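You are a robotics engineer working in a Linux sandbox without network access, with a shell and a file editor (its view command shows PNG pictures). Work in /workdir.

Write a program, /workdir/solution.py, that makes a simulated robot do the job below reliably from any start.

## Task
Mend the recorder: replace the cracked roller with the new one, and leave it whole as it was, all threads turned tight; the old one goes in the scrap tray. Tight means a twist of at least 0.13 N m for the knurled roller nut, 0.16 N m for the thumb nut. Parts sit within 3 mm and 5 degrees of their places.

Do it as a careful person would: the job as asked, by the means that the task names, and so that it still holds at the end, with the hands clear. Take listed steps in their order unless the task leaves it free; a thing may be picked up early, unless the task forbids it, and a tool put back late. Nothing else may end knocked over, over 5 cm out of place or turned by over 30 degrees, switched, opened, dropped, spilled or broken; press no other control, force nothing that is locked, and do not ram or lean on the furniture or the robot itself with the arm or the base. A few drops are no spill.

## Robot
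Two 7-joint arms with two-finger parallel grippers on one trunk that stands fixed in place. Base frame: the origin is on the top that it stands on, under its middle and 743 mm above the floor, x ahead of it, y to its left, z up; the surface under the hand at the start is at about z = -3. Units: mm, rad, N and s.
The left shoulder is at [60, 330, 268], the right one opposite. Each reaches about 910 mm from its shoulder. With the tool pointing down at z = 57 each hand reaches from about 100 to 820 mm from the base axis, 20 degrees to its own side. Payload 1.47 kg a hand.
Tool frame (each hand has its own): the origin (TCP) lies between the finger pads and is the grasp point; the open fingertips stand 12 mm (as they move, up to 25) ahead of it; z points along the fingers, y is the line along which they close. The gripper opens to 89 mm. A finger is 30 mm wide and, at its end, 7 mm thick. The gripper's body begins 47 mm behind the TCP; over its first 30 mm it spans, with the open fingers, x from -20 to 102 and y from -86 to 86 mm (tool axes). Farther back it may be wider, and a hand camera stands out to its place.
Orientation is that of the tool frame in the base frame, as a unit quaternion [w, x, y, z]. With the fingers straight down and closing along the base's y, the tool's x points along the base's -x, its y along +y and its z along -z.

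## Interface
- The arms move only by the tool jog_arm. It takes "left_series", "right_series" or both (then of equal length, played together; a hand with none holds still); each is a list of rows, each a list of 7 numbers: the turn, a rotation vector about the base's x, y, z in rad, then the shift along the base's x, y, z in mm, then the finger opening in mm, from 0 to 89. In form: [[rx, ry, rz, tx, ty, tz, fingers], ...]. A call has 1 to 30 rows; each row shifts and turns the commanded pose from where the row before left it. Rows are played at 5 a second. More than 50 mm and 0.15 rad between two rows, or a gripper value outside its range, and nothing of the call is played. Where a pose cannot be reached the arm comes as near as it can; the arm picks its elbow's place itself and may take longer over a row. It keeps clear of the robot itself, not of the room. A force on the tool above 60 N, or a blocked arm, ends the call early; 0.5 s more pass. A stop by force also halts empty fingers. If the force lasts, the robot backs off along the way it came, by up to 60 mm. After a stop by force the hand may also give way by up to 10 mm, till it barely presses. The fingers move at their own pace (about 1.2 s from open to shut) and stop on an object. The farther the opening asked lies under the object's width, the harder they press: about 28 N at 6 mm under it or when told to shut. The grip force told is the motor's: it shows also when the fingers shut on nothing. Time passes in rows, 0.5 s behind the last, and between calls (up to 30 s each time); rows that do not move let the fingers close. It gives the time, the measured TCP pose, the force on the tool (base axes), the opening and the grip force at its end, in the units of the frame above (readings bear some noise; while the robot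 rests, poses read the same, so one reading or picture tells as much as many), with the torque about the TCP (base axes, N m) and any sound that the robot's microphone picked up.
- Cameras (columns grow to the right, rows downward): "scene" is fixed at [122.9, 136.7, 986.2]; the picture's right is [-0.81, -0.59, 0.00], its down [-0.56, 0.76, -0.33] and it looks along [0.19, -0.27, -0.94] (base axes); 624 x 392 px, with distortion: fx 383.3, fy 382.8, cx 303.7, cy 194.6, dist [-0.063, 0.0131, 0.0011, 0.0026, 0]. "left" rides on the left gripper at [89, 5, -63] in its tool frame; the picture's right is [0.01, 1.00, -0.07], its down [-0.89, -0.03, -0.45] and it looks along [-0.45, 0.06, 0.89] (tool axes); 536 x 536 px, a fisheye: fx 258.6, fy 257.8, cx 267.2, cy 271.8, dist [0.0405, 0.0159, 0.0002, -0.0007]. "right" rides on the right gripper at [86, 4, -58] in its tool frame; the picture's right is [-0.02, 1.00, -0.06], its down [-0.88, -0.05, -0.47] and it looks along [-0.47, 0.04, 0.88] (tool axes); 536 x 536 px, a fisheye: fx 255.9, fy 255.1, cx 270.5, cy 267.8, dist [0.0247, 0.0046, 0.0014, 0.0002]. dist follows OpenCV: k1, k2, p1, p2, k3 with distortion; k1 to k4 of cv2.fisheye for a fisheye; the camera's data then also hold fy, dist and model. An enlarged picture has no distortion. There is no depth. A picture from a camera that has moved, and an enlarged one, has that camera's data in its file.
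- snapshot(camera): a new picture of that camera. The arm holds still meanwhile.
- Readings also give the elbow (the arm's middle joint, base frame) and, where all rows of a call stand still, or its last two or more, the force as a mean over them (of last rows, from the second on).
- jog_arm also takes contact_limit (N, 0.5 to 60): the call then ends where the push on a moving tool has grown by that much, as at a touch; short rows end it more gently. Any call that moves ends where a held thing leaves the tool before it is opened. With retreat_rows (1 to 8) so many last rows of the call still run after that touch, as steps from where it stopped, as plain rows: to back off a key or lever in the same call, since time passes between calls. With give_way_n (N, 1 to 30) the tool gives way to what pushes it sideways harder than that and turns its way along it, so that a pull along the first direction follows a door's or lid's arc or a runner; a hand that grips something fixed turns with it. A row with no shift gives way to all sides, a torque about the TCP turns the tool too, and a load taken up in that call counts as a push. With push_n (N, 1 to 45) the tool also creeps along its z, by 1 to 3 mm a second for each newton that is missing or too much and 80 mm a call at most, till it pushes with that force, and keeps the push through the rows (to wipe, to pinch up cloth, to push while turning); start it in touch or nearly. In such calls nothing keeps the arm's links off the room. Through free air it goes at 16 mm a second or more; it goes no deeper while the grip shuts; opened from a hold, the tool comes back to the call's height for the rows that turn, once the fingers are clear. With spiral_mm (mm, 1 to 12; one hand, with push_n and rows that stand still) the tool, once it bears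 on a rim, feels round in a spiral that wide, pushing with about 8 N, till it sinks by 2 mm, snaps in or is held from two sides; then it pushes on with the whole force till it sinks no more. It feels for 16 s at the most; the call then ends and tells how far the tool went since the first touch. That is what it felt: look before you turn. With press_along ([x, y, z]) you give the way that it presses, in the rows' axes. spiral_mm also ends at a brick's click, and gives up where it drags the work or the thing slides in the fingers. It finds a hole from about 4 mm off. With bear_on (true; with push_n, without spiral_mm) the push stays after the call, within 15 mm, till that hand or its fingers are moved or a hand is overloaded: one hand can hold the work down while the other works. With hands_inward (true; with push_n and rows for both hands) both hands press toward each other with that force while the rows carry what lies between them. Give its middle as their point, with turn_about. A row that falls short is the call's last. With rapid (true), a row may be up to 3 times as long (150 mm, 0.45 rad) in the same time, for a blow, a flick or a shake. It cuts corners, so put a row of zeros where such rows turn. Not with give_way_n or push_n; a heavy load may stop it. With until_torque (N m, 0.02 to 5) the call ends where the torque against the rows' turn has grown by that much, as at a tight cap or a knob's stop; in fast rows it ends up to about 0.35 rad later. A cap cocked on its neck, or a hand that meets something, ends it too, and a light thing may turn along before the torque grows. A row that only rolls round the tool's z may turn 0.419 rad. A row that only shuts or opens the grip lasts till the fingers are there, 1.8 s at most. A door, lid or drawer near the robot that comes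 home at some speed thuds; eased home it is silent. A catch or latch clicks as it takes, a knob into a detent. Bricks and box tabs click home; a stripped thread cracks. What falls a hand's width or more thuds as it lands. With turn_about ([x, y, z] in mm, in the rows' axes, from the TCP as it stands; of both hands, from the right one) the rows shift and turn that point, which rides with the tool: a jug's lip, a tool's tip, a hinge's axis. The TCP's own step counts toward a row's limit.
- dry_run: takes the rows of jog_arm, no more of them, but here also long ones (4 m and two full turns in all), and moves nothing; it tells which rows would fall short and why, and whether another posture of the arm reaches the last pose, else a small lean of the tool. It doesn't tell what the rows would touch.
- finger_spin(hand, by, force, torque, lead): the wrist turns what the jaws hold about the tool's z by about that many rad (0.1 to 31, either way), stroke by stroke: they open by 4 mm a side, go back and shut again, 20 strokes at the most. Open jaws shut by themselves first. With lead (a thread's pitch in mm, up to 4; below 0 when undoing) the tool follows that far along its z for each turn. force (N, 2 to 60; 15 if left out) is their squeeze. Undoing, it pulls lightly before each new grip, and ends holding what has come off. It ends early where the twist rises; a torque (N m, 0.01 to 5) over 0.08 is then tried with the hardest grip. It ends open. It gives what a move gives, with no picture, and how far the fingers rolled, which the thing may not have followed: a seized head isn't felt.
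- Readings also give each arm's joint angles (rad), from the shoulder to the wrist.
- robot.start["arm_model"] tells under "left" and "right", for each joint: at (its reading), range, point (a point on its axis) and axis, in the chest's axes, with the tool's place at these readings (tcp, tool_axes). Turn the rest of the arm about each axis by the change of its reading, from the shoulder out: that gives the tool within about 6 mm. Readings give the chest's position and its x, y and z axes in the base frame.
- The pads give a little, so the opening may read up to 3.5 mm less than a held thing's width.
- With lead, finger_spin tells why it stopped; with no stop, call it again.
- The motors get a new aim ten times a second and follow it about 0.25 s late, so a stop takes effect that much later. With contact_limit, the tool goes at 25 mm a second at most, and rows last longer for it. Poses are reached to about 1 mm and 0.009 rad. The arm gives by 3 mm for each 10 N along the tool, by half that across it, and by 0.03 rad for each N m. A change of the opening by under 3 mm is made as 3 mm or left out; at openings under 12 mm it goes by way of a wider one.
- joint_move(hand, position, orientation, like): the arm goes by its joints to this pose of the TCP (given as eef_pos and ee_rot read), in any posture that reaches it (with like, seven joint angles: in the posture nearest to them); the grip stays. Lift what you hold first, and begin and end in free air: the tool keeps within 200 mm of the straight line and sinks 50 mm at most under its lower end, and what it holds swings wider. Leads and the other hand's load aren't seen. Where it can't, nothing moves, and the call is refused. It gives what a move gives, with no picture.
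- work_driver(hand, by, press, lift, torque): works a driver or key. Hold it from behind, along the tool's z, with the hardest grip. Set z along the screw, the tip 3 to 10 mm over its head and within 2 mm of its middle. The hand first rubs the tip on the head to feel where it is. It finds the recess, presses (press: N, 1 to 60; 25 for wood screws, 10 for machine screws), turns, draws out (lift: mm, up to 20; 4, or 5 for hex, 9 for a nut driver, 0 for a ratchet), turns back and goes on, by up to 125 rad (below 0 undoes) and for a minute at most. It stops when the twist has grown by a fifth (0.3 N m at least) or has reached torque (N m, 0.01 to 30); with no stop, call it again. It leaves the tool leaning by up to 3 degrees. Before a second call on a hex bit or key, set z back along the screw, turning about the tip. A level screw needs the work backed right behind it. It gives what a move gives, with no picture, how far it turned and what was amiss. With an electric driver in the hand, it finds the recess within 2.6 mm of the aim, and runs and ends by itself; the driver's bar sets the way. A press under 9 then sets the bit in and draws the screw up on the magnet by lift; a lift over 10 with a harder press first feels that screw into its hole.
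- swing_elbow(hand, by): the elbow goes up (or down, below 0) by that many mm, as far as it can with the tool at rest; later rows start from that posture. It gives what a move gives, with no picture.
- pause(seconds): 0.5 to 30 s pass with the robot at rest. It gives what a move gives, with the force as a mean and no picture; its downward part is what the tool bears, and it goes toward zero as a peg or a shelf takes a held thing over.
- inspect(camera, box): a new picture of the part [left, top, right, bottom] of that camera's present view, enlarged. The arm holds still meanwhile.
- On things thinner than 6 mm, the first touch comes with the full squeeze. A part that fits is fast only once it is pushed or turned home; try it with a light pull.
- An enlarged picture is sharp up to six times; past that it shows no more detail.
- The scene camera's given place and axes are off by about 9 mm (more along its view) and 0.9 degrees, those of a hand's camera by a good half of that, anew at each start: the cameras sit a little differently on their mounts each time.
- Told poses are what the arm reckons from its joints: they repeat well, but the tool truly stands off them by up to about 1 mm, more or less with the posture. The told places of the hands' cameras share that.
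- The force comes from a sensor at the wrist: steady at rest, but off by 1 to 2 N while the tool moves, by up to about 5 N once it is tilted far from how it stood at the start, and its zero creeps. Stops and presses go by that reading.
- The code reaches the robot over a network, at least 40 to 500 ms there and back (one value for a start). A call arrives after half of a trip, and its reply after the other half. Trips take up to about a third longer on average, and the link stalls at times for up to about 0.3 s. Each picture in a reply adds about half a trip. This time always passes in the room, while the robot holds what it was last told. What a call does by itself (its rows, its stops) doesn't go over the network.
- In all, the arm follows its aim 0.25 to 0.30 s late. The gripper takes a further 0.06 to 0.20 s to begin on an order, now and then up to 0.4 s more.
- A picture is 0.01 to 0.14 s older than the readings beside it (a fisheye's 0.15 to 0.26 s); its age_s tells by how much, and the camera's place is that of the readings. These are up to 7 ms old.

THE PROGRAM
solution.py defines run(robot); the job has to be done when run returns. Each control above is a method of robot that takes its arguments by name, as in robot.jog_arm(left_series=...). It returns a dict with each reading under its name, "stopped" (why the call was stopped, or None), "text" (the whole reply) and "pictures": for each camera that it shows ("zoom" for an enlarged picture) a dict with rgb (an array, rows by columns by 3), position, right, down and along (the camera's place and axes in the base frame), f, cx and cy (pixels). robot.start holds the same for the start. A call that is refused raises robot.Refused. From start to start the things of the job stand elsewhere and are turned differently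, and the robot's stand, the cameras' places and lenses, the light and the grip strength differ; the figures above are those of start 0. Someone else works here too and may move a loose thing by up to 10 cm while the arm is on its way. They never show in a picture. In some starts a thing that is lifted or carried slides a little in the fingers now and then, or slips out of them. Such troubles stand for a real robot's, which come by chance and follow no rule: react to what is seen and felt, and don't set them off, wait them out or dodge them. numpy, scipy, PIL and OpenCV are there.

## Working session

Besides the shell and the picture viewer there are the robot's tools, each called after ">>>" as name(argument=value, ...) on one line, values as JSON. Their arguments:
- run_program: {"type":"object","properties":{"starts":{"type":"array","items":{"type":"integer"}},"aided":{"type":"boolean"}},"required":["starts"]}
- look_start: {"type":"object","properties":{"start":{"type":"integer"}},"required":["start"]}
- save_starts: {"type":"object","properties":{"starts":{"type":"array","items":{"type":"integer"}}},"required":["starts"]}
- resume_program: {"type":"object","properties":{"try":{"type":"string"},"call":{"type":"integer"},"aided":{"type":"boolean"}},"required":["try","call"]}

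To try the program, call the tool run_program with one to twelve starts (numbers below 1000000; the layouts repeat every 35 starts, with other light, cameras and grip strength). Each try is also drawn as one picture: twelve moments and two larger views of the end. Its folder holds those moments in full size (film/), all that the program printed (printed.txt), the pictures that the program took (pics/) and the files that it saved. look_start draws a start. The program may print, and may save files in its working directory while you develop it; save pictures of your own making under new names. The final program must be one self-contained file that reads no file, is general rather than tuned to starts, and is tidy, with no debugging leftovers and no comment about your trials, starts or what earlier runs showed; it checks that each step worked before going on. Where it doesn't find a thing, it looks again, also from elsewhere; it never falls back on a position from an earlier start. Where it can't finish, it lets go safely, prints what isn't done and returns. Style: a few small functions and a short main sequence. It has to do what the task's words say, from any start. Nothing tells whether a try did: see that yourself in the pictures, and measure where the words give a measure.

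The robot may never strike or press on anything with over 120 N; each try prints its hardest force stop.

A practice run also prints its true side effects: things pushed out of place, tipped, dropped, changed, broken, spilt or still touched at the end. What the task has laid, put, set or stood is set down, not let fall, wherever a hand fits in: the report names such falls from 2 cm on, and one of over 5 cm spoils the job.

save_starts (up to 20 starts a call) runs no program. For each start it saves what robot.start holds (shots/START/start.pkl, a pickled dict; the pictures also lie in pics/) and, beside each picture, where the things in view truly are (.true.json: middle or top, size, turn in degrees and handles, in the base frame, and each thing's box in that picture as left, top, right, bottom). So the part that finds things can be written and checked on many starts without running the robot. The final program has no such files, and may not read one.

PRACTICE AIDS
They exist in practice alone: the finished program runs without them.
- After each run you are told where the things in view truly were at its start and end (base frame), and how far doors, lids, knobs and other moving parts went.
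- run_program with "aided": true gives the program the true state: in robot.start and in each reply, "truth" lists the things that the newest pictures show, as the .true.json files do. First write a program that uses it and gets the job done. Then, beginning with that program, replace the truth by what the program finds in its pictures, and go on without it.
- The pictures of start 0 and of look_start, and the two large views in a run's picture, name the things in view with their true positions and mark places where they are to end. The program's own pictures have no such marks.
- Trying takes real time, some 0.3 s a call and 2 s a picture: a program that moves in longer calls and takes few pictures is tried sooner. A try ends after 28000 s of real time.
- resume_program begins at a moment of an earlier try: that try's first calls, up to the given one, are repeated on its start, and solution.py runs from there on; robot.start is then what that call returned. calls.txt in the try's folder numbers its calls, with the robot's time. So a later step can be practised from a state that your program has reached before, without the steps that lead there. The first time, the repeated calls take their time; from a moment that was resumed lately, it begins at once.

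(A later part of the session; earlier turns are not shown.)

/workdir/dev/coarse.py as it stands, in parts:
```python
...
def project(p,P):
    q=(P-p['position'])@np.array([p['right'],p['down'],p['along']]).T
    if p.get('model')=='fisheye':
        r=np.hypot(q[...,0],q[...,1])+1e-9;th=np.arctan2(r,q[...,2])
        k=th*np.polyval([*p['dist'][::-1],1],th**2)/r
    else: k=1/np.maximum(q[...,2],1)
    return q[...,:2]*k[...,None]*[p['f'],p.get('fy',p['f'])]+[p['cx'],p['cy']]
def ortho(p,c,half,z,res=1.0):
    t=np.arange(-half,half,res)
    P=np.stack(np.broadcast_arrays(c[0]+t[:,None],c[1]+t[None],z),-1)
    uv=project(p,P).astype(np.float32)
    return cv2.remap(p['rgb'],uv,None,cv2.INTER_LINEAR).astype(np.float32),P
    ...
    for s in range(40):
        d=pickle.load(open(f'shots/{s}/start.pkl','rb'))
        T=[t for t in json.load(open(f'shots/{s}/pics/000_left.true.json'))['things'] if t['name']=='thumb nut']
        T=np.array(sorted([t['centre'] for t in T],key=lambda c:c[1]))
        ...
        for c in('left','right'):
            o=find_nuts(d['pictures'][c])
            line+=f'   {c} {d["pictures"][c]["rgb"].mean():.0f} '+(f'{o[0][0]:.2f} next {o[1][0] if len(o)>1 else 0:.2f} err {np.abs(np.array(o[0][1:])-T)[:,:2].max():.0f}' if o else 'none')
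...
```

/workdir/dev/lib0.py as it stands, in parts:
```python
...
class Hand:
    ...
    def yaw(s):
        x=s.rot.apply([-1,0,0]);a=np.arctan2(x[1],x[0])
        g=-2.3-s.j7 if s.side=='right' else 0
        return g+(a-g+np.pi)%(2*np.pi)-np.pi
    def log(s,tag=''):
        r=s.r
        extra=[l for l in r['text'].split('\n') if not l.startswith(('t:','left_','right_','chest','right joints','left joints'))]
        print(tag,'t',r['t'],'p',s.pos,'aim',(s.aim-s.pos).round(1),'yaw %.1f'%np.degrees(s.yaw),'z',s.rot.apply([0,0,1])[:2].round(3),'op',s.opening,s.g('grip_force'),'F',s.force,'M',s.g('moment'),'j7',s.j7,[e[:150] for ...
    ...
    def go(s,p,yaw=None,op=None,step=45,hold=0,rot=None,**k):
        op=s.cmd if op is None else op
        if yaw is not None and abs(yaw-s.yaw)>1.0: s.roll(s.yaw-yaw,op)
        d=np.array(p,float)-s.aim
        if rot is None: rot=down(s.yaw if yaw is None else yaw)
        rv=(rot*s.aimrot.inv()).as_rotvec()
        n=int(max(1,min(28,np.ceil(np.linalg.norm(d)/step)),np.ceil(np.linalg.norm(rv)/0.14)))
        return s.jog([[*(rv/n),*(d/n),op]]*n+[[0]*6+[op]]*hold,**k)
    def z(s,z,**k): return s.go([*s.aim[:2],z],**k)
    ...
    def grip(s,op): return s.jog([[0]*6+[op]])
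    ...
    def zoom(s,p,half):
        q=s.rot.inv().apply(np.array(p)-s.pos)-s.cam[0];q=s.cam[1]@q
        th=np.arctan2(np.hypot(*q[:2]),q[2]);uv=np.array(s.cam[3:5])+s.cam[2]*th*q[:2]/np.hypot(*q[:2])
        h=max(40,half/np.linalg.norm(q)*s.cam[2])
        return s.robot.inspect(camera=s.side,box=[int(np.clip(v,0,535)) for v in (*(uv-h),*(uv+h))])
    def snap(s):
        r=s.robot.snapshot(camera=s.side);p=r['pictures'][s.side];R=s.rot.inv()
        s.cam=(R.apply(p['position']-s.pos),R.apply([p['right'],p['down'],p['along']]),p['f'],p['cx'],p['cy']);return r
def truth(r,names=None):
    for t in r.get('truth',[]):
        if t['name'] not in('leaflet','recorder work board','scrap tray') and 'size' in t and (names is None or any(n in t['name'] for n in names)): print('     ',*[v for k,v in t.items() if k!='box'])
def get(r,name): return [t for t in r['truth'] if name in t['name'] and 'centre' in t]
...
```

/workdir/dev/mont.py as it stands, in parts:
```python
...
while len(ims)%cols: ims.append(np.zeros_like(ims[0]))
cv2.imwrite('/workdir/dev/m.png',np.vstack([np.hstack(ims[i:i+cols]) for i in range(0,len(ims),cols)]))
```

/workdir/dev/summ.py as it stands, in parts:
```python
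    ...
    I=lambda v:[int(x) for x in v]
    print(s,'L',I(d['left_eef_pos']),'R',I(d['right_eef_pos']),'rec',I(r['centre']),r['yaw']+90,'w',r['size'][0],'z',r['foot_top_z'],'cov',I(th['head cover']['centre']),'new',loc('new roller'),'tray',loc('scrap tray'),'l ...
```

```bash
cd /workdir; python3 - <<'E'
import sys;sys.path.insert(0,'dev')
from coarse import *
import pickle,json
ims=[]
for s in range(40):
    d=pickle.load(open(f'shots/{s}/start.pkl','rb'))
    T=[t for t in json.load(open(f'shots/{s}/pics/000_left.true.json'))['things'] if t['name']=='head cover'][0]
    c=min(('left','right'),key=lambda c:abs(d['pictures'][c]['position'][1]-T['centre'][1]))
    im,P=ortho(d['pictures'][c],T['centre'],160,130,1)
    im=im[70:250].astype(np.uint8).copy();cv2.putText(im,str(s),(2,12),0,.5,(0,255,0));ims.append(im[...,::-1])
cv2.imwrite('dev/m.png',np.vstack([np.hstack(ims[i:i+5]) for i in range(0,40,5)]))
E
```

```text
(no output)
```

View /workdir/dev/m.png

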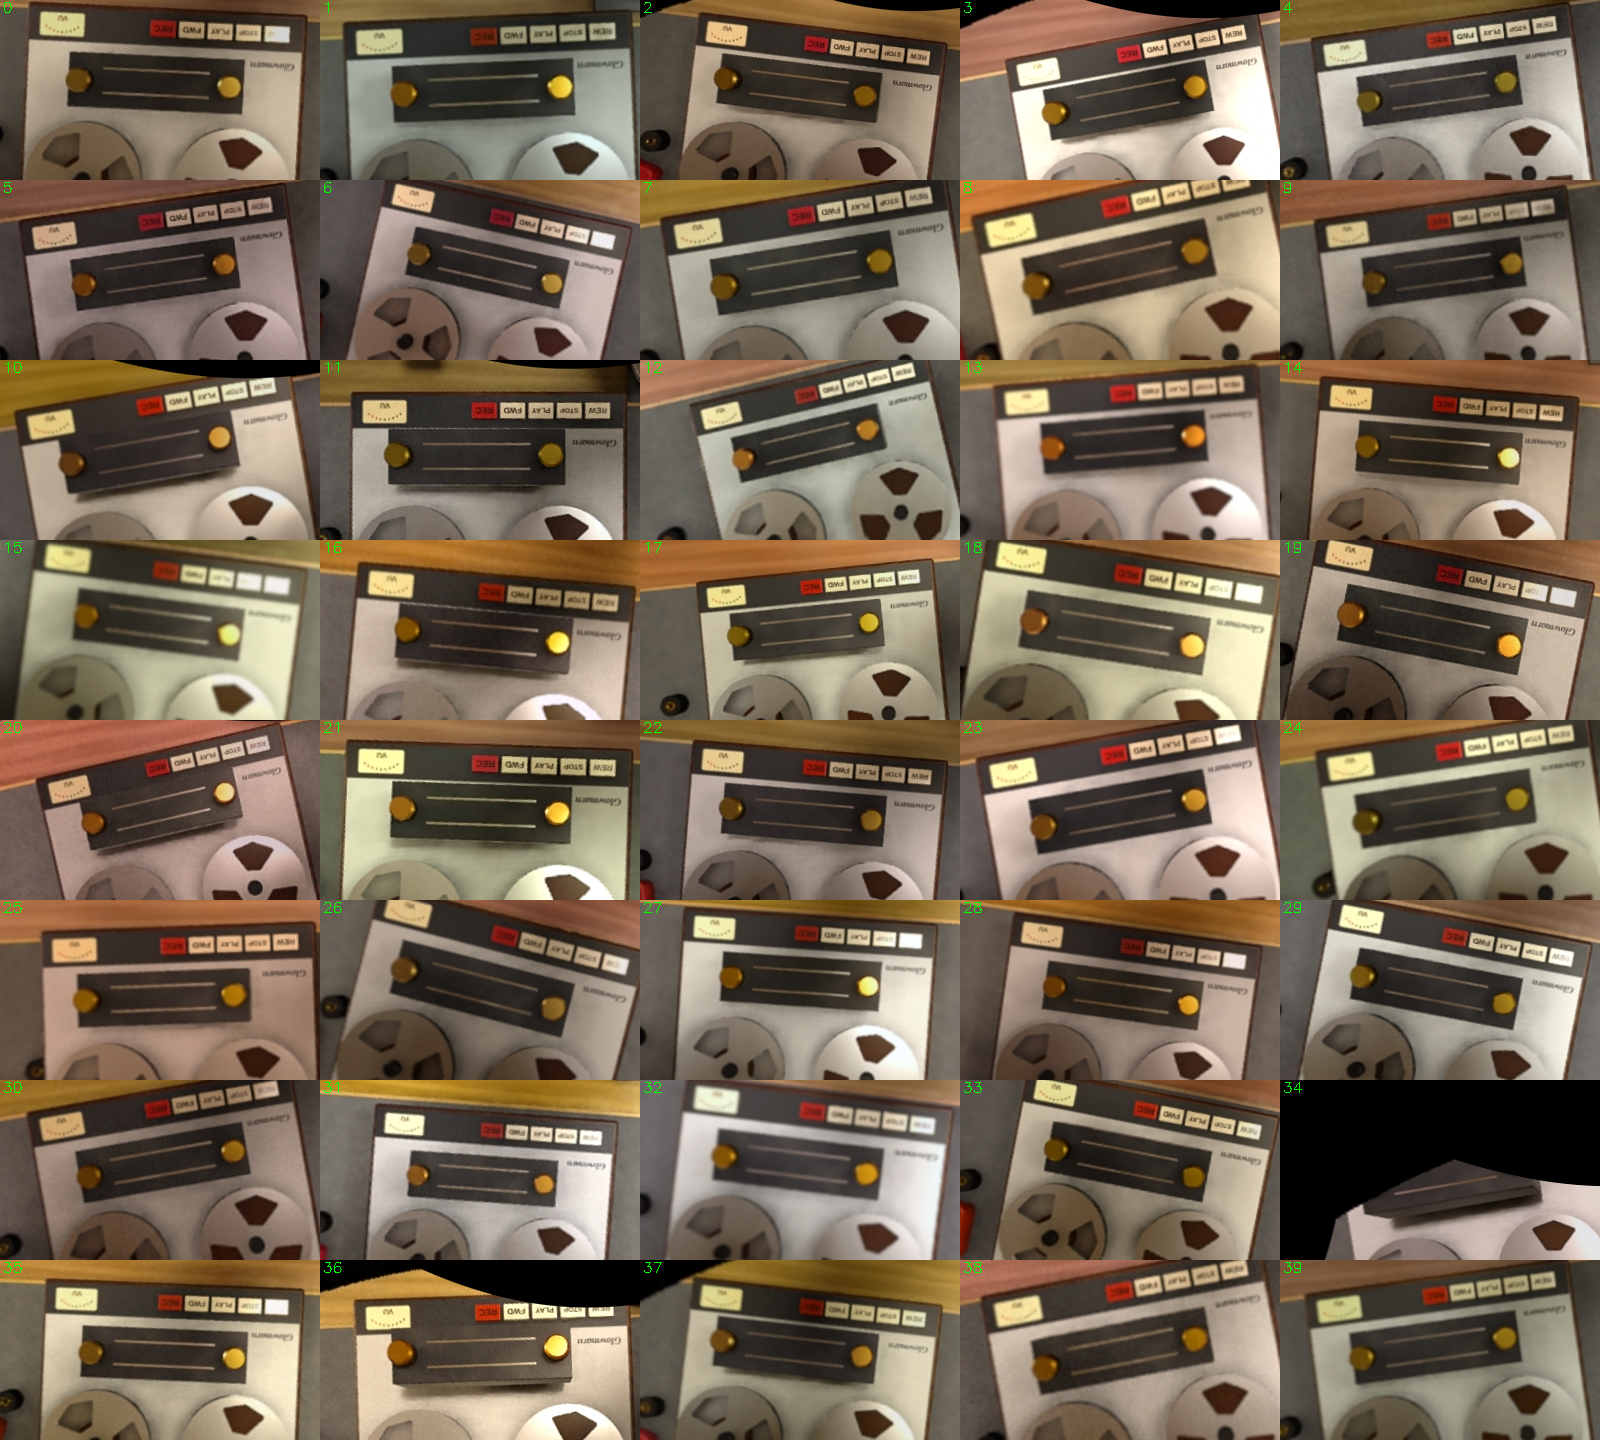

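```bash
cd /workdir; df -h . | tail -1
python3 - <<'E'
s=open('dev/lib0.py').read()
s=s.replace("g=-2.3-s.j7 if s.side=='right' else 0","g=-2.3-s.j7 if s.side=='right' else 2.3+s.j7")
s=s.replace("return s.robot.inspect(camera=s.side,box=[int(np.clip(v,0,535)) for v in (*(uv-h),*(uv+h))])","r=s.robot.inspect(camera=s.side,box=[int(np.clip(v,0,535)) for v in (*(uv-h),*(uv+h))]);rec(s,'zoom',p,r);return r")
s=s.replace("p['cx'],p['cy']);return r","p['cx'],p['cy']);rec(s,'snap',None,r);return r")
s+='''
META=[];TAG=['']
def rec(s,kind,p,r):
    META.append(dict(tag=TAG[0],side=s.side,kind=kind,at=p,pos=s.pos,quat=s.rot.as_quat(),op=s.opening,truth=r.get('truth')))
    pickle.dump(META,open('meta.pkl','wb'))
'''
open('dev/lib0.py','w').write(s)
E
cat dev/lib0.py > solution.py; cat >> solution.py <<'E'
def run(robot):
    t0=time.time()
    L=Hand(robot,'left');H=Hand(robot,'right')
    nuts=[np.array([*t['centre'][:2],t['foot_top_z'][1]]) for t in sorted(get(robot.start,'thumb nut'),key=lambda t:t['centre'][1])]
    H.go([380,-300,330],0)
    for G,sg in((L,1),(H,-1)):
        TAG[0]='survey';G.go([380,60,330],0,40);G.snap()
        TAG[0]='cal'
        near,far=nuts[::-sg]
        for n,dz,yaws in((near,60,(0,1,2)),(far,100,(2.8,2,0))):
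            for y in yaws:
                G.go(n+[0,0,dz],sg*y*np.pi/2,89);G.log('cal')
                for m in nuts: G.zoom(m,25)
                G.snap()
        G.go(far+[0,0,35],0,0);G.z(far[2]+18,contact_limit=3,step=1.5);G.log('touch');print(far)
        G.z(far[2]+32);G.z(far[2]+18,contact_limit=3,step=1.5);G.log('touch')
        G.z(250)
        if sg==1:G.go([330,420,330],0)
    TAG[0]='mat'
    H.go([430,-200,250],0,44);r=H.snap();truth(r);print(get(r,'tray'))
    for i in range(2):
        r=H.snap()
        n=get(r,'new roller')[0];tr=get(r,'tray')[0]
        c=np.array(n['centre']);d=np.array(tr['centre'])-c
        H.go([c[0],c[1],150],0,44)
        r=H.snap();n=get(r,'new roller')[0];c=np.array(n['centre']);truth(r,['new'])
        H.go([c[0],c[1],150],0,44);H.z(85);TAG[0]='new';H.zoom(c,25)
        H.z(n['foot_top_z'][0]+4+25,contact_limit=3);H.grip(0);H.log('new');truth(H.r,['new'])
        H.z(180);H.log('up');truth(H.r,['new'])
        H.go([c[0]-30,c[1]+100,180],-1.5);H.log('go');truth(H.r,['new'])
        TAG[0]='held';H.zoom(H.pos-[0,0,20],22)
        H.go([c[0],c[1],180],0);H.log('back');truth(H.r,['new'])
        H.z(60);H.log('low');truth(H.r,['new'])
        H.z(25,contact_limit=3,step=2);H.log('set');H.grip(44);truth(H.r,['new']);H.z(150)
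    print('real',time.time()-t0)
E
```

```text
/dev/vda        252G  1.6G   80G   2% /
```

>>> run_program(starts=[1,2,3,4,5,6,8,11,13,15,26,32], aided=true)

```text
start 1: the program ran to its end; ended at 119 s after 112 calls; force stops 0; side effects: none; picture: runs/013_start1/film.png
truly, at the start (base frame, mm): new roller middle [377.0, -108.0, 13.0], turned 46.0 degrees; head cover middle [254.0, 126.0, 112.0], turned -87.0 degrees; thumb nut middle [251.0, 202.0, 134.0], turned -87.0 degrees; thumb nut middle [258.0, 49.0, 134.0], turned -87.0 degrees; scrap tray top [388.0, -189.0, 8.0], turned -166.0 degrees; scrap tray middle [388.0, -189.0, 16.0], turned -166.0 degrees; leaflet middle [590.0, -109.0, 125.0], turned -87.0 degrees; recorder middle [310.0, 128.0, 70.0], turned -87.0 degrees; recorder work board middle [314.0, 128.0, -2.0], turned -87.0 degrees
truly, at the end (base frame, mm): new roller middle [378.0, -104.0, 13.0], turned 45.0 degrees; head cover middle [254.0, 126.0, 112.0], turned -87.0 degrees; thumb nut middle [251.0, 202.0, 134.0], turned -87.0 degrees; thumb nut middle [258.0, 49.0, 134.0], turned -87.0 degrees; scrap tray top [388.0, -189.0, 8.0], turned -166.0 degrees; scrap tray middle [388.0, -189.0, 16.0], turned -166.0 degrees; leaflet middle [590.0, -109.0, 125.0], turned -87.0 degrees; recorder middle [310.0, 128.0, 70.0], turned -87.0 degrees; recorder work board middle [314.0, 128.0, -2.0], turned -87.0 degrees
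  new roller [347.0, -7.0, 160.0] [34.0, 34.0, 18.0] -40.0 0 [151.0, 169.0]
back t 87.1 p [ 377.5 -107.   179.7] aim [-0.4 -0.7  0.2] yaw -0.1 z [-0.004 -0.002] op 33.1 28.3 F [ 0.2 -0.1 -0.1] M [0.01, 0.02, 0.0] j7 -2.658 
      new roller [377.0, -106.0, 160.0] [34.0, 34.0, 18.0] 46.0 0 [151.0, 169.0]
low t 89.2 p [ 377.6 -107.9   59.9] aim [-0.3  0.1  0.1] yaw -0.1 z [-0.004 -0.002] op 33.1 28.3 F [-0.3  0.3  0.1] M [-0.04, -0.04, -0.01] j7 -2.484 
      new roller [378.0, -107.0, 40.0] [34.0, 34.0, 18.0] 46.0 0 [31.0, 49.0]
set t 93.1 p [ 376.9 -107.7   33.2] aim [0. 0. 0.] yaw -0.1 z [0.    0.004] op 33.1 27.5 F [-0.3 -0.1  0.7] M [-0.01, 0.0, 0.0] j7 -2.403 ["stopped in row 16 (right hand): the force on the tool changed by as much as was asked; the commanded pose now lies on the row's line, as far along as "]
      new roller [377.0, -106.0, 13.0] [34.0, 34.0, 18.0] 46.0 0 [4.0, 22.0]
      new roller [377.0, -106.0, 13.0] [34.0, 34.0, 18.0] 46.0 0 [4.0, 22.0]
new t 103.3 p [ 376.5 -105.9   33.1] aim [ 0.3 -0.1 -0. ] yaw -0.1 z [-0.    -0.004] op 32.8 27.7 F [ 0.5 -0.3  0.7] M [-0.02, 0.08, 0.0] j7 -2.384 
      new roller [377.0, -105.0, 13.0] [34.0, 34.0, 18.0] 45.0 0 [4.0, 22.0]
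up t 104.9 p [ 376.8 -106.1  179.8] aim [-0.   0.1  0.1] yaw -0.1 z [-0.002 -0.002] op 32.8 28.2 F [ 0.  -0.3 -0.2] M [0.06, -0.01, 0.0] j7 -2.655 
      new roller [377.0, -105.0, 160.0] [34.0, 34.0, 18.0] 45.0 0 [151.0, 169.0]
go t 107.8 p [346.4  -5.6 180. ] aim [ 0.4 -0.3 -0. ] yaw -85.6 z [0.003 0.   ] op 32.8 28.0 F [ 0.2 -0.6  0.1] M [0.1, 0.02, 0.0] j7 -0.897 
      new roller [346.0, -5.0, 160.0] [34.0, 34.0, 18.0] -41.0 0 [151.0, 170.0]
back t 111.7 p [ 376.9 -105.   179.9] aim [ 0.1 -0.7  0.1] yaw 0.0 z [0.002 0.   ] op 32.8 28.6 F [ 0.2 -0.1  0. ] M [0.0, 0.03, 0.0] j7 -2.695 
      new roller [378.0, -104.0, 160.0] [34.0, 34.0, 18.0] 45.0 0 [151.0, 169.0]
low t 112.9 p [ 377.2 -105.    60.2] aim [-0.2 -0.5 -0.1] yaw 0.0 z [0.002 0.   ] op 32.8 27.6 F [ 0.5 -0.1  0.3] M [0.02, 0.05, -0.01] j7 -2.457 
      new roller [378.0, -104.0, 40.0] [34.0, 34.0, 18.0] 45.0 0 [31.0, 49.0]
set t 116.9 p [ 377.1 -104.9   33.1] aim [0. 0. 0.] yaw 0.0 z [0.002 0.   ] op 32.8 28.0 F [0.3 0.  0.5] M [0.02, 0.03, 0.0] j7 -2.346 ["stopped in row 16 (right hand): the force on the tool changed by as much as was asked; the commanded pose now lies on the row's line, as far along as "]
      new roller [378.0, -104.0, 13.0] [34.0, 34.0, 18.0] 45.0 0 [4.0, 22.0]
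real 252.80557250976562

start 2: the program ran to its end; ended at 105 s after 112 calls; force stops 0; side effects: none; picture: runs/013_start2/film.png
truly, at the start (base frame, mm): new roller middle [374.0, -147.0, 18.0], turned -171.0 degrees; head cover middle [306.0, 98.0, 107.0], turned -97.0 degrees; thumb nut middle [314.0, 167.0, 127.0], turned -97.0 degrees; thumb nut middle [298.0, 29.0, 127.0], turned -97.0 degrees; scrap tray top [426.0, -200.0, 13.0], turned -113.0 degrees; recorder middle [356.0, 92.0, 69.0], turned -97.0 degrees; scrap tray middle [426.0, -200.0, 20.0], turned -113.0 degrees; recorder work board middle [361.0, 91.0, 4.0], turned -97.0 degrees; leaflet middle [595.0, -187.0, 131.0], turned -97.0 degrees
truly, at the end (base frame, mm): new roller middle [374.0, -147.0, 18.0], turned -172.0 degrees; head cover middle [306.0, 98.0, 107.0], turned -97.0 degrees; thumb nut middle [314.0, 167.0, 127.0], turned -97.0 degrees; thumb nut middle [298.0, 29.0, 127.0], turned -97.0 degrees; scrap tray top [426.0, -200.0, 13.0], turned -113.0 degrees; scrap tray middle [426.0, -200.0, 20.0], turned -113.0 degrees; leaflet middle [595.0, -187.0, 131.0], turned -97.0 degrees; recorder middle [356.0, 92.0, 69.0], turned -97.0 degrees; recorder work board middle [361.0, 91.0, 4.0], turned -97.0 degrees; snare drum second tension screw middle [396.0, 654.0, -38.0], turned to -0.0 degrees (shut 0.0, open 360.0)
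truly, parts that move: snare drum second tension screw turns from 0 (shut) to 360 (open) degrees: -0 at the start, -0 to -0 on the way, -0 at the end
-45.0, 158.0] [31.0, 31.0, 16.0] 103.0 0 [150.0, 167.0]
back t 78.3 p [ 373.6 -147.8  179.6] aim [0.3 0.6 0.3] yaw -0.2 z [0.002 0.002] op 30.4 27.9 F [-0.1  0.3  0.1] M [-0.05, -0.02, 0.0] j7 -2.777 
      new roller [373.0, -147.0, 158.0] [31.0, 31.0, 16.0] -172.0 0 [150.0, 166.0]
low t 79.5 p [ 374.4 -146.6   60.4] aim [-0.4 -0.4 -0.3] yaw -0.2 z [0.004 0.002] op 30.4 28.4 F [0.  0.6 0.2] M [-0.08, -0.01, 0.0] j7 -2.63 
      new roller [374.0, -146.0, 39.0] [31.0, 31.0, 16.0] -172.0 0 [30.0, 47.0]
set t 82.5 p [ 373.9 -147.2   39.5] aim [0. 0. 0.] yaw -0.2 z [0.002 0.002] op 30.4 28.1 F [-0.5  0.   0.9] M [-0.04, -0.06, 0.0] j7 -2.567 ["stopped in row 12 (right hand): the force on the tool changed by as much as was asked; the commanded pose now lies on the row's line, as far along as "]
      new roller [373.0, -147.0, 18.0] [31.0, 31.0, 16.0] -172.0 0 [10.0, 26.0]
      new roller [373.0, -147.0, 18.0] [31.0, 31.0, 16.0] -172.0 0 [10.0, 26.0]
new t 91.5 p [ 373.5 -147.    39. ] aim [-0.2 -0.1 -0.1] yaw 0.1 z [-0.002  0.002] op 30.4 28.0 F [-0.1  0.2  0.4] M [-0.03, -0.03, 0.01] j7 -2.573 
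      new roller [373.0, -147.0, 18.0] [31.0, 31.0, 16.0] -172.0 0 [10.0, 26.0]
up t 92.9 p [ 372.5 -147.2  180.1] aim [ 0.6  0.1 -0.1] yaw 0.0 z [-0.002  0.002] op 30.4 27.5 F [ 0.   0.4 -0.3] M [-0.06, -0.01, -0.01] j7 -2.782 
      new roller [372.0, -147.0, 159.0] [31.0, 31.0, 16.0] -172.0 0 [151.0, 167.0]
go t 95.5 p [342.7 -46.8 180. ] aim [ 0.2 -0.1  0. ] yaw -85.7 z [0. 0.] op 30.4 28.1 F [-0.1  0.3 -0.1] M [-0.05, -0.02, 0.0] j7 -1.101 
      new roller [343.0, -46.0, 159.0] [31.0, 31.0, 16.0] 103.0 0 [151.0, 168.0]
back t 98.2 p [ 372.5 -147.   180.1] aim [ 0.4  0.  -0.1] yaw -0.1 z [-0.002  0.   ] op 30.4 27.9 F [-0.2  0.4 -0.1] M [-0.06, -0.02, 0.0] j7 -2.796 
      new roller [372.0, -146.0, 159.0] [31.0, 31.0, 16.0] -172.0 0 [151.0, 168.0]
low t 99.4 p [ 373.2 -147.5   59.9] aim [-0.2  0.3  0.1] yaw 0.0 z [-0.002  0.   ] op 30.4 27.4 F [0.  0.3 0.1] M [-0.04, -0.01, 0.0] j7 -2.639 
      new roller [373.0, -147.0, 39.0] [31.0, 31.0, 16.0] -172.0 0 [31.0, 47.0]
set t 102.6 p [ 373.5 -147.3   38.7] aim [0. 0. 0.] yaw 0.0 z [-0.002  0.   ] op 30.4 28.1 F [-0.3  0.1  0.8] M [-0.04, -0.03, 0.01] j7 -2.56 ["stopped in row 13 (right hand): the force on the tool changed by as much as was asked; the commanded pose now lies on the row's line, as far along as "]
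      new roller [374.0, -147.0, 18.0] [31.0, 31.0, 16.0] -172.0 0 [10.0, 26.0]
real 222.7477889060974

start 3: the program ran to its end; ended at 112 s after 112 calls; force stops 0; side effects: none; picture: runs/013_start3/film.png
truly, at the start (base frame, mm): new roller middle [436.0, -57.0, 15.0], turned -4.0 degrees; head cover middle [295.0, 141.0, 111.0], turned -79.0 degrees; thumb nut middle [281.0, 213.0, 131.0], turned -79.0 degrees; thumb nut middle [309.0, 68.0, 131.0], turned -79.0 degrees; scrap tray top [508.0, -127.0, 10.0], turned 111.0 degrees; recorder middle [347.0, 150.0, 70.0], turned -79.0 degrees; recorder work board middle [352.0, 151.0, 1.0], turned -79.0 degrees; scrap tray middle [508.0, -127.0, 17.0], turned 111.0 degrees; leaflet middle [658.0, -45.0, 128.0], turned -79.0 degrees
truly, at the end (base frame, mm): new roller middle [436.0, -55.0, 15.0], turned -4.0 degrees; head cover middle [295.0, 141.0, 111.0], turned -79.0 degrees; thumb nut middle [281.0, 213.0, 131.0], turned -79.0 degrees; thumb nut middle [309.0, 68.0, 131.0], turned -79.0 degrees; scrap tray top [508.0, -127.0, 10.0], turned 111.0 degrees; scrap tray middle [508.0, -127.0, 17.0], turned 111.0 degrees; leaflet middle [658.0, -45.0, 128.0], turned -79.0 degrees; recorder middle [347.0, 150.0, 70.0], turned -79.0 degrees; recorder work board middle [352.0, 151.0, 1.0], turned -79.0 degrees
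 M [-0.01, 0.0, 0.0] j7 -0.724 
      new roller [406.0, 43.0, 155.0] [33.0, 33.0, 17.0] -90.0 0 [146.0, 164.0]
back t 83.6 p [436.  -57.3 179.4] aim [0.  0.2 0.4] yaw -0.2 z [-0.002  0.002] op 32.8 27.3 F [ 0.   0.2 -0.2] M [-0.04, -0.01, 0.01] j7 -2.487 
      new roller [437.0, -57.0, 154.0] [33.0, 33.0, 17.0] -4.0 0 [145.0, 163.0]
low t 84.8 p [435.4 -57.1  59.4] aim [0.4 0.  0.4] yaw 0.2 z [0. 0.] op 32.8 27.9 F [-0.6  0.3  0. ] M [-0.05, -0.1, 0.0] j7 -2.316 
      new roller [436.0, -56.0, 34.0] [33.0, 33.0, 17.0] -4.0 0 [26.0, 43.0]
set t 87.9 p [435.6 -56.9  40.2] aim [0. 0. 0.] yaw 0.2 z [ 0.    -0.002] op 32.8 28.4 F [-0.3  0.2  0.5] M [-0.03, -0.06, 0.01] j7 -2.279 ["stopped in row 12 (right hand): the force on the tool changed by as much as was asked; the commanded pose now lies on the row's line, as far along as "]
      new roller [436.0, -56.0, 15.0] [33.0, 33.0, 17.0] -4.0 0 [7.0, 24.0]
      new roller [436.0, -56.0, 15.0] [33.0, 33.0, 17.0] -4.0 0 [7.0, 24.0]
new t 98.2 p [436.3 -56.1  40.7] aim [-0.4  0.3  0. ] yaw -0.2 z [0. 0.] op 32.8 28.2 F [-0.6  0.2  0.9] M [-0.05, -0.03, 0.0] j7 -2.269 
      new roller [436.0, -55.0, 15.0] [33.0, 33.0, 17.0] -4.0 0 [7.0, 24.0]
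up t 99.7 p [435.8 -56.4 179.2] aim [0.1 0.4 0.6] yaw -0.3 z [ 0.002 -0.002] op 32.8 27.8 F [-0.2  0.  -0.2] M [0.0, -0.04, 0.0] j7 -2.477 
      new roller [436.0, -56.0, 154.0] [33.0, 33.0, 17.0] -4.0 0 [145.0, 163.0]
go t 102.4 p [406.4  44.2 179.8] aim [-0.3 -0.1  0.1] yaw -85.8 z [ 0.    -0.003] op 32.8 27.7 F [-0.1  0.3  0. ] M [-0.05, -0.01, 0.01] j7 -0.695 
      new roller [407.0, 45.0, 154.0] [33.0, 33.0, 17.0] -90.0 0 [146.0, 163.0]
back t 105.3 p [436.5 -56.3 179.9] aim [-0.4  0.2  0.1] yaw -0.2 z [-0.002 -0.004] op 32.8 27.8 F [-0.6  0.  -0.1] M [0.0, -0.09, 0.0] j7 -2.466 
      new roller [436.0, -56.0, 154.0] [33.0, 33.0, 17.0] -4.0 0 [145.0, 163.0]
low t 106.5 p [435.6 -55.9  60. ] aim [ 0.4 -0.1  0. ] yaw -0.2 z [-0.002 -0.002] op 32.8 27.6 F [ 0.1  0.3 -0.2] M [-0.05, 0.02, 0.01] j7 -2.227 
      new roller [436.0, -55.0, 35.0] [33.0, 33.0, 17.0] -4.0 0 [26.0, 43.0]
set t 109.5 p [436.1 -55.9  40.7] aim [0. 0. 0.] yaw -0.2 z [-0.002 -0.002] op 32.8 28.2 F [-0.1  0.2  0.5] M [-0.07, -0.05, 0.01] j7 -2.187 ["stopped in row 12 (right hand): the force on the tool changed by as much as was asked; the commanded pose now lies on the row's line, as far along as "]
      new roller [436.0, -55.0, 15.0] [33.0, 33.0, 17.0] -4.0 0 [7.0, 24.0]
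real 244.1452968120575

start 4: the program ran to its end; ended at 108 s after 112 calls; force stops 0; side effects: none; picture: runs/013_start4/film.png
truly, at the start (base frame, mm): new roller middle [383.0, -87.0, 16.0], turned -36.0 degrees; head cover middle [266.0, 135.0, 107.0], turned -82.0 degrees; thumb nut middle [256.0, 205.0, 127.0], turned -82.0 degrees; thumb nut middle [276.0, 65.0, 127.0], turned -82.0 degrees; scrap tray top [471.0, -134.0, 12.0], turned 90.0 degrees; leaflet middle [619.0, -66.0, 129.0], turned -82.0 degrees; scrap tray middle [471.0, -134.0, 19.0], turned 90.0 degrees; recorder middle [317.0, 142.0, 68.0], turned -82.0 degrees; recorder work board middle [321.0, 143.0, 2.0], turned -82.0 degrees; microphone stand boom middle [872.0, 68.0, 321.0], turned to -0.0 degrees (shut 0.0, open 50.0)
truly, at the end (base frame, mm): new roller middle [385.0, -87.0, 16.0], turned -36.0 degrees; head cover middle [266.0, 135.0, 107.0], turned -82.0 degrees; thumb nut middle [256.0, 205.0, 127.0], turned -82.0 degrees; thumb nut middle [276.0, 65.0, 127.0], turned -82.0 degrees; scrap tray top [471.0, -134.0, 12.0], turned 90.0 degrees; scrap tray middle [471.0, -134.0, 19.0], turned 90.0 degrees; leaflet middle [619.0, -66.0, 129.0], turned -82.0 degrees; recorder middle [317.0, 142.0, 68.0], turned -82.0 degrees; recorder work board middle [321.0, 143.0, 2.0], turned -82.0 degrees
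truly, parts that move: microphone stand boom turns from 0 (shut) to 50 (open) degrees: -0 at the start, -0 to -0 on the way, -0 at the end
.04, 0.07, -0.02] j7 -0.546 
      new roller [354.0, 12.0, 160.0] [31.0, 31.0, 17.0] -122.0 0 [151.0, 168.0]
back t 78.5 p [382.5 -87.  180. ] aim [0.3 0.  0. ] yaw -0.1 z [ 0.002 -0.   ] op 31.2 27.9 F [-0.1  0.  -0.2] M [0.0, -0.01, 0.0] j7 -1.876 
      new roller [383.0, -87.0, 160.0] [31.0, 31.0, 17.0] -36.0 0 [151.0, 168.0]
low t 79.7 p [382.9 -86.9  59.7] aim [-0.  -0.1  0.2] yaw -0.1 z [0. 0.] op 31.2 28.7 F [ 0.  -0.1 -0.6] M [0.02, 0.0, 0.0] j7 -1.777 
      new roller [384.0, -87.0, 39.0] [31.0, 31.0, 17.0] -36.0 0 [31.0, 48.0]
set t 83.2 p [383.1 -87.4  36.5] aim [0. 0. 0.] yaw -0.1 z [ 0.002 -0.   ] op 31.2 28.0 F [0.  0.  0.5] M [0.01, 0.01, 0.01] j7 -1.745 ["stopped in row 15 (right hand): the force on the tool changed by as much as was asked; the commanded pose now lies on the row's line, as far along as "]
      new roller [384.0, -87.0, 16.0] [31.0, 31.0, 17.0] -36.0 0 [8.0, 24.0]
      new roller [384.0, -87.0, 16.0] [31.0, 31.0, 17.0] -36.0 0 [8.0, 24.0]
new t 93.0 p [383.4 -87.1  36.2] aim [0.2 0.1 0.4] yaw 0.0 z [-0.006  0.006] op 31.2 28.3 F [ 0.  -0.1  0.2] M [0.0, -0.03, 0.0] j7 -1.768 
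      new roller [384.0, -87.0, 16.0] [31.0, 31.0, 17.0] -36.0 0 [8.0, 24.0]
up t 94.5 p [383.4 -87.1 180.3] aim [ 0.1  0.1 -0.2] yaw 0.0 z [-0.006  0.002] op 31.2 27.5 F [ 0.1 -0.2  0. ] M [0.03, 0.01, -0.01] j7 -1.899 
      new roller [384.0, -87.0, 160.0] [31.0, 31.0, 17.0] -35.0 0 [152.0, 168.0]
go t 97.3 p [353.6  13.3 180.5] aim [ 0.3 -0.2 -0.4] yaw -85.7 z [-0.001 -0.001] op 31.2 27.9 F [-0.1 -0.1 -0.2] M [0.01, -0.01, -0.01] j7 -0.707 
      new roller [354.0, 13.0, 160.0] [31.0, 31.0, 17.0] -121.0 0 [152.0, 169.0]
back t 100.3 p [384.2 -87.8 180.5] aim [-0.1  0.6 -0.3] yaw 0.1 z [ 0.004 -0.004] op 31.2 28.5 F [ 0.2  0.  -0.1] M [0.0, 0.03, 0.0] j7 -1.934 
      new roller [385.0, -88.0, 160.0] [31.0, 31.0, 17.0] -35.0 1 [152.0, 169.0]
low t 101.5 p [384.1 -87.1  59.5] aim [-0.  -0.1  0.3] yaw 0.1 z [ 0.004 -0.002] op 31.2 28.0 F [-0.1 -0.1 -0.3] M [0.01, 0.01, 0.0] j7 -1.848 
      new roller [385.0, -87.0, 39.0] [31.0, 31.0, 17.0] -35.0 1 [31.0, 48.0]
set t 105.1 p [384.4 -87.3  36.3] aim [0. 0. 0.] yaw 0.1 z [ 0.002 -0.004] op 31.2 27.6 F [-0.1 -0.2  0.5] M [0.03, 0.0, 0.01] j7 -1.812 ["stopped in row 14 (right hand): the force on the tool changed by as much as was asked; the commanded pose now lies on the row's line, as far along as "]
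      new roller [385.0, -87.0, 16.0] [31.0, 31.0, 17.0] -36.0 0 [8.0, 24.0]
real 222.93911623954773

start 5: the program ran to its end; ended at 140 s after 112 calls; force stops 0; side effects: none; picture: runs/013_start5/film.png
truly, at the start (base frame, mm): new roller middle [414.0, -147.0, 18.0], turned 76.0 degrees; head cover middle [294.0, 86.0, 111.0], turned -82.0 degrees; thumb nut middle [284.0, 157.0, 131.0], turned -82.0 degrees; thumb nut middle [304.0, 14.0, 131.0], turned -82.0 degrees; scrap tray top [483.0, -170.0, 14.0], turned -80.0 degrees; recorder middle [346.0, 93.0, 71.0], turned -82.0 degrees; scrap tray middle [483.0, -170.0, 21.0], turned -80.0 degrees; recorder work board middle [351.0, 94.0, 4.0], turned -82.0 degrees; leaflet middle [647.0, -118.0, 131.0], turned -82.0 degrees
truly, at the end (base frame, mm): new roller middle [414.0, -145.0, 18.0], turned 75.0 degrees; head cover middle [294.0, 86.0, 111.0], turned -82.0 degrees; thumb nut middle [284.0, 157.0, 132.0], turned -82.0 degrees; thumb nut middle [304.0, 14.0, 132.0], turned -82.0 degrees; scrap tray top [483.0, -170.0, 14.0], turned -80.0 degrees; scrap tray middle [483.0, -170.0, 21.0], turned -80.0 degrees; leaflet middle [647.0, -118.0, 131.0], turned -82.0 degrees; recorder middle [346.0, 93.0, 71.0], turned -82.0 degrees; recorder work board middle [351.0, 94.0, 4.0], turned -82.0 degrees; snare drum second tension screw middle [244.0, 647.0, -38.0], turned to -0.0 degrees (shut 0.0, open 360.0)
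truly, parts that move: snare drum second tension screw turns from 0 (shut) to 360 (open) degrees: -0 at the start, -0 to -0 on the way, -0 at the end
47.0, 158.0] [32.0, 32.0, 17.0] -11.0 1 [150.0, 167.0]
back t 106.7 p [ 414.3 -145.8  179.7] aim [-0.2 -0.8  0.2] yaw -0.0 z [-0.002 -0.004] op 30.8 28.2 F [-0.1 -0.2 -0.2] M [0.05, -0.03, -0.01] j7 -2.697 
      new roller [414.0, -146.0, 159.0] [32.0, 32.0, 17.0] 75.0 1 [150.0, 168.0]
low t 108.2 p [ 413.9 -145.8   59.7] aim [ 0.1 -0.6  0.2] yaw -0.0 z [-0.002 -0.004] op 30.8 27.9 F [-0.3  0.1 -0.4] M [-0.01, -0.01, -0.01] j7 -2.63 
      new roller [413.0, -146.0, 39.0] [32.0, 32.0, 17.0] 75.0 1 [30.0, 48.0]
set t 111.7 p [ 413.8 -145.    39.3] aim [0. 0. 0.] yaw -0.1 z [-0.002 -0.004] op 30.8 27.6 F [-0.2 -0.4  0.4] M [-0.02, -0.02, -0.01] j7 -2.606 ["stopped in row 13 (right hand): the force on the tool changed by as much as was asked; the commanded pose now lies on the row's line, as far along as "]
      new roller [413.0, -145.0, 18.0] [32.0, 32.0, 17.0] 75.0 0 [10.0, 27.0]
      new roller [413.0, -145.0, 18.0] [32.0, 32.0, 17.0] 75.0 0 [10.0, 27.0]
new t 124.1 p [ 412.7 -145.8   39.6] aim [ 0.3  0.1 -0.3] yaw 0.0 z [0.    0.002] op 30.8 27.9 F [-0.3  0.3  0.4] M [0.05, -0.01, -0.01] j7 -2.613 
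      new roller [413.0, -146.0, 18.0] [32.0, 32.0, 17.0] 75.0 0 [10.0, 27.0]
up t 125.8 p [ 412.3 -146.5  180.3] aim [ 0.5  0.6 -0.2] yaw 0.0 z [0. 0.] op 30.8 27.6 F [ 0.  -0.1 -0.3] M [0.02, 0.0, -0.01] j7 -2.704 
      new roller [413.0, -146.0, 159.0] [32.0, 32.0, 17.0] 75.0 0 [150.0, 167.0]
go t 129.0 p [382.3 -44.6 180.1] aim [ 0.5 -0.3 -0.1] yaw -86.0 z [0.006 0.003] op 30.8 27.6 F [-0.2 -0.3 -0.2] M [0.05, -0.03, -0.01] j7 -0.953 
      new roller [383.0, -45.0, 158.0] [32.0, 32.0, 17.0] -11.0 0 [150.0, 167.0]
back t 132.5 p [ 412.7 -145.2  179.6] aim [0.2 0.1 0.3] yaw -0.1 z [ 0.004 -0.   ] op 30.8 27.7 F [-0.2  0.  -0.5] M [0.0, -0.03, 0.0] j7 -2.707 
      new roller [414.0, -145.0, 158.0] [32.0, 32.0, 17.0] 75.0 0 [150.0, 167.0]
low t 133.9 p [ 413.6 -145.    60.4] aim [-0.5 -0.  -0.3] yaw -0.1 z [0.006 0.002] op 30.8 28.1 F [-0.2 -0.1 -0.1] M [0.02, -0.03, -0.01] j7 -2.627 
      new roller [414.0, -145.0, 39.0] [32.0, 32.0, 17.0] 75.0 0 [30.0, 47.0]
set t 137.2 p [ 413.4 -145.2   39.6] aim [0. 0. 0.] yaw -0.1 z [ 0.004 -0.   ] op 30.8 28.2 F [-0.4 -0.2  0.2] M [0.03, -0.01, -0.01] j7 -2.597 ["stopped in row 13 (right hand): the force on the tool changed by as much as was asked; the commanded pose now lies on the row's line, as far along as "]
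      new roller [414.0, -145.0, 18.0] [32.0, 32.0, 17.0] 75.0 0 [10.0, 27.0]
real 264.3089747428894

start 6: the program ran to its end; ended at 110 s after 112 calls; force stops 0; side effects: none; picture: runs/013_start6/film.png
truly, at the start (base frame, mm): new roller middle [354.0, -210.0, 12.0], turned 87.0 degrees; head cover middle [313.0, 49.0, 101.0], turned -102.0 degrees; thumb nut middle [328.0, 116.0, 120.0], turned -102.0 degrees; thumb nut middle [299.0, -18.0, 120.0], turned -102.0 degrees; scrap tray top [411.0, -261.0, 8.0], turned 78.0 degrees; recorder middle [362.0, 38.0, 62.0], turned -102.0 degrees; scrap tray middle [411.0, -261.0, 14.0], turned 78.0 degrees; leaflet middle [573.0, -263.0, 125.0], turned -102.0 degrees; recorder work board middle [366.0, 37.0, -2.0], turned -102.0 degrees
truly, at the end (base frame, mm): new roller middle [355.0, -209.0, 12.0], turned 87.0 degrees; head cover middle [313.0, 49.0, 101.0], turned -102.0 degrees; thumb nut middle [328.0, 116.0, 120.0], turned -102.0 degrees; thumb nut middle [299.0, -18.0, 120.0], turned -102.0 degrees; scrap tray top [411.0, -261.0, 8.0], turned 78.0 degrees; scrap tray middle [411.0, -261.0, 14.0], turned 78.0 degrees; leaflet middle [573.0, -263.0, 125.0], turned -102.0 degrees; recorder middle [362.0, 38.0, 62.0], turned -102.0 degrees; recorder work board middle [366.0, 37.0, -2.0], turned -102.0 degrees; snare drum second tension screw middle [456.0, 594.0, -44.0], turned to -0.0 degrees (shut 0.0, open 360.0)
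truly, parts that move: snare drum second tension screw turns from 0 (shut) to 360 (open) degrees: -0 at the start, -0 to -0 on the way, -0 at the end; microphone stand boom turns from 0 (shut) to 50 (open) degrees: -0 at the start, -0 to -0 on the way, -0 at the end
[0.01, 0.01, 0.01] j7 -1.18 
      new roller [323.0, -110.0, 160.0] [30.0, 30.0, 16.0] 1.0 0 [151.0, 168.0]
back t 79.5 p [ 354.  -210.   179.4] aim [0.  0.  0.4] yaw 0.2 z [-0.002 -0.004] op 30.4 28.6 F [ 0.   0.2 -0.3] M [-0.04, 0.0, 0.0] j7 -2.82 
      new roller [354.0, -210.0, 158.0] [30.0, 30.0, 16.0] 87.0 1 [150.0, 167.0]
low t 80.9 p [ 353.7 -210.6   59.9] aim [0.2 0.4 0.1] yaw 0.1 z [0.002 0.002] op 30.4 28.0 F [ 0.  -0.4 -0.4] M [0.02, 0.0, -0.02] j7 -2.798 
      new roller [354.0, -210.0, 39.0] [30.0, 30.0, 16.0] 87.0 0 [31.0, 47.0]
set t 84.7 p [ 354.8 -210.2   32.8] aim [0. 0. 0.] yaw 0.1 z [0.004 0.002] op 30.4 28.2 F [-0.2  0.   0.5] M [0.0, -0.01, 0.0] j7 -2.779 ["stopped in row 16 (right hand): the force on the tool changed by as much as was asked; the commanded pose now lies on the row's line, as far along as "]
      new roller [355.0, -210.0, 12.0] [30.0, 30.0, 16.0] 87.0 0 [4.0, 20.0]
      new roller [355.0, -210.0, 12.0] [30.0, 30.0, 16.0] 87.0 0 [4.0, 20.0]
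new t 94.2 p [ 354.6 -209.5   33.1] aim [ 0.2 -0.2 -0.1] yaw 0.1 z [ 0.004 -0.004] op 30.4 27.9 F [ 0.7 -0.1  0.5] M [0.01, 0.0, -0.01] j7 -2.759 
      new roller [355.0, -209.0, 12.0] [30.0, 30.0, 16.0] 87.0 0 [4.0, 20.0]
up t 95.7 p [ 354.2 -210.2  179.7] aim [0.4 0.3 0.2] yaw 0.2 z [-0.     0.002] op 30.4 27.8 F [ 0.2  0.  -0.3] M [0.0, 0.03, 0.0] j7 -2.82 
      new roller [354.0, -210.0, 158.0] [30.0, 30.0, 16.0] 87.0 0 [150.0, 167.0]
go t 99.1 p [ 325.3 -111.   179.8] aim [-0.2  0.7  0.1] yaw -85.9 z [0.003 0.   ] op 30.4 27.6 F [ 0.1  0.1 -0.3] M [-0.01, 0.0, 0.01] j7 -1.19 
      new roller [325.0, -111.0, 158.0] [30.0, 30.0, 16.0] 1.0 0 [150.0, 167.0]
back t 102.8 p [ 355.1 -209.1  180.5] aim [-0.1 -0.6 -0.4] yaw 0.3 z [0. 0.] op 30.4 27.9 F [ 0.2 -0.2 -0.2] M [0.02, 0.02, 0.0] j7 -2.834 
      new roller [355.0, -209.0, 159.0] [30.0, 30.0, 16.0] 87.0 0 [151.0, 167.0]
low t 104.0 p [ 354.5 -208.7   60.6] aim [ 0.4 -0.7 -0.4] yaw 0.2 z [0. 0.] op 30.4 27.9 F [ 0.3  0.1 -0.3] M [-0.04, 0.05, 0.0] j7 -2.8 
      new roller [355.0, -209.0, 39.0] [30.0, 30.0, 16.0] 87.0 0 [31.0, 48.0]
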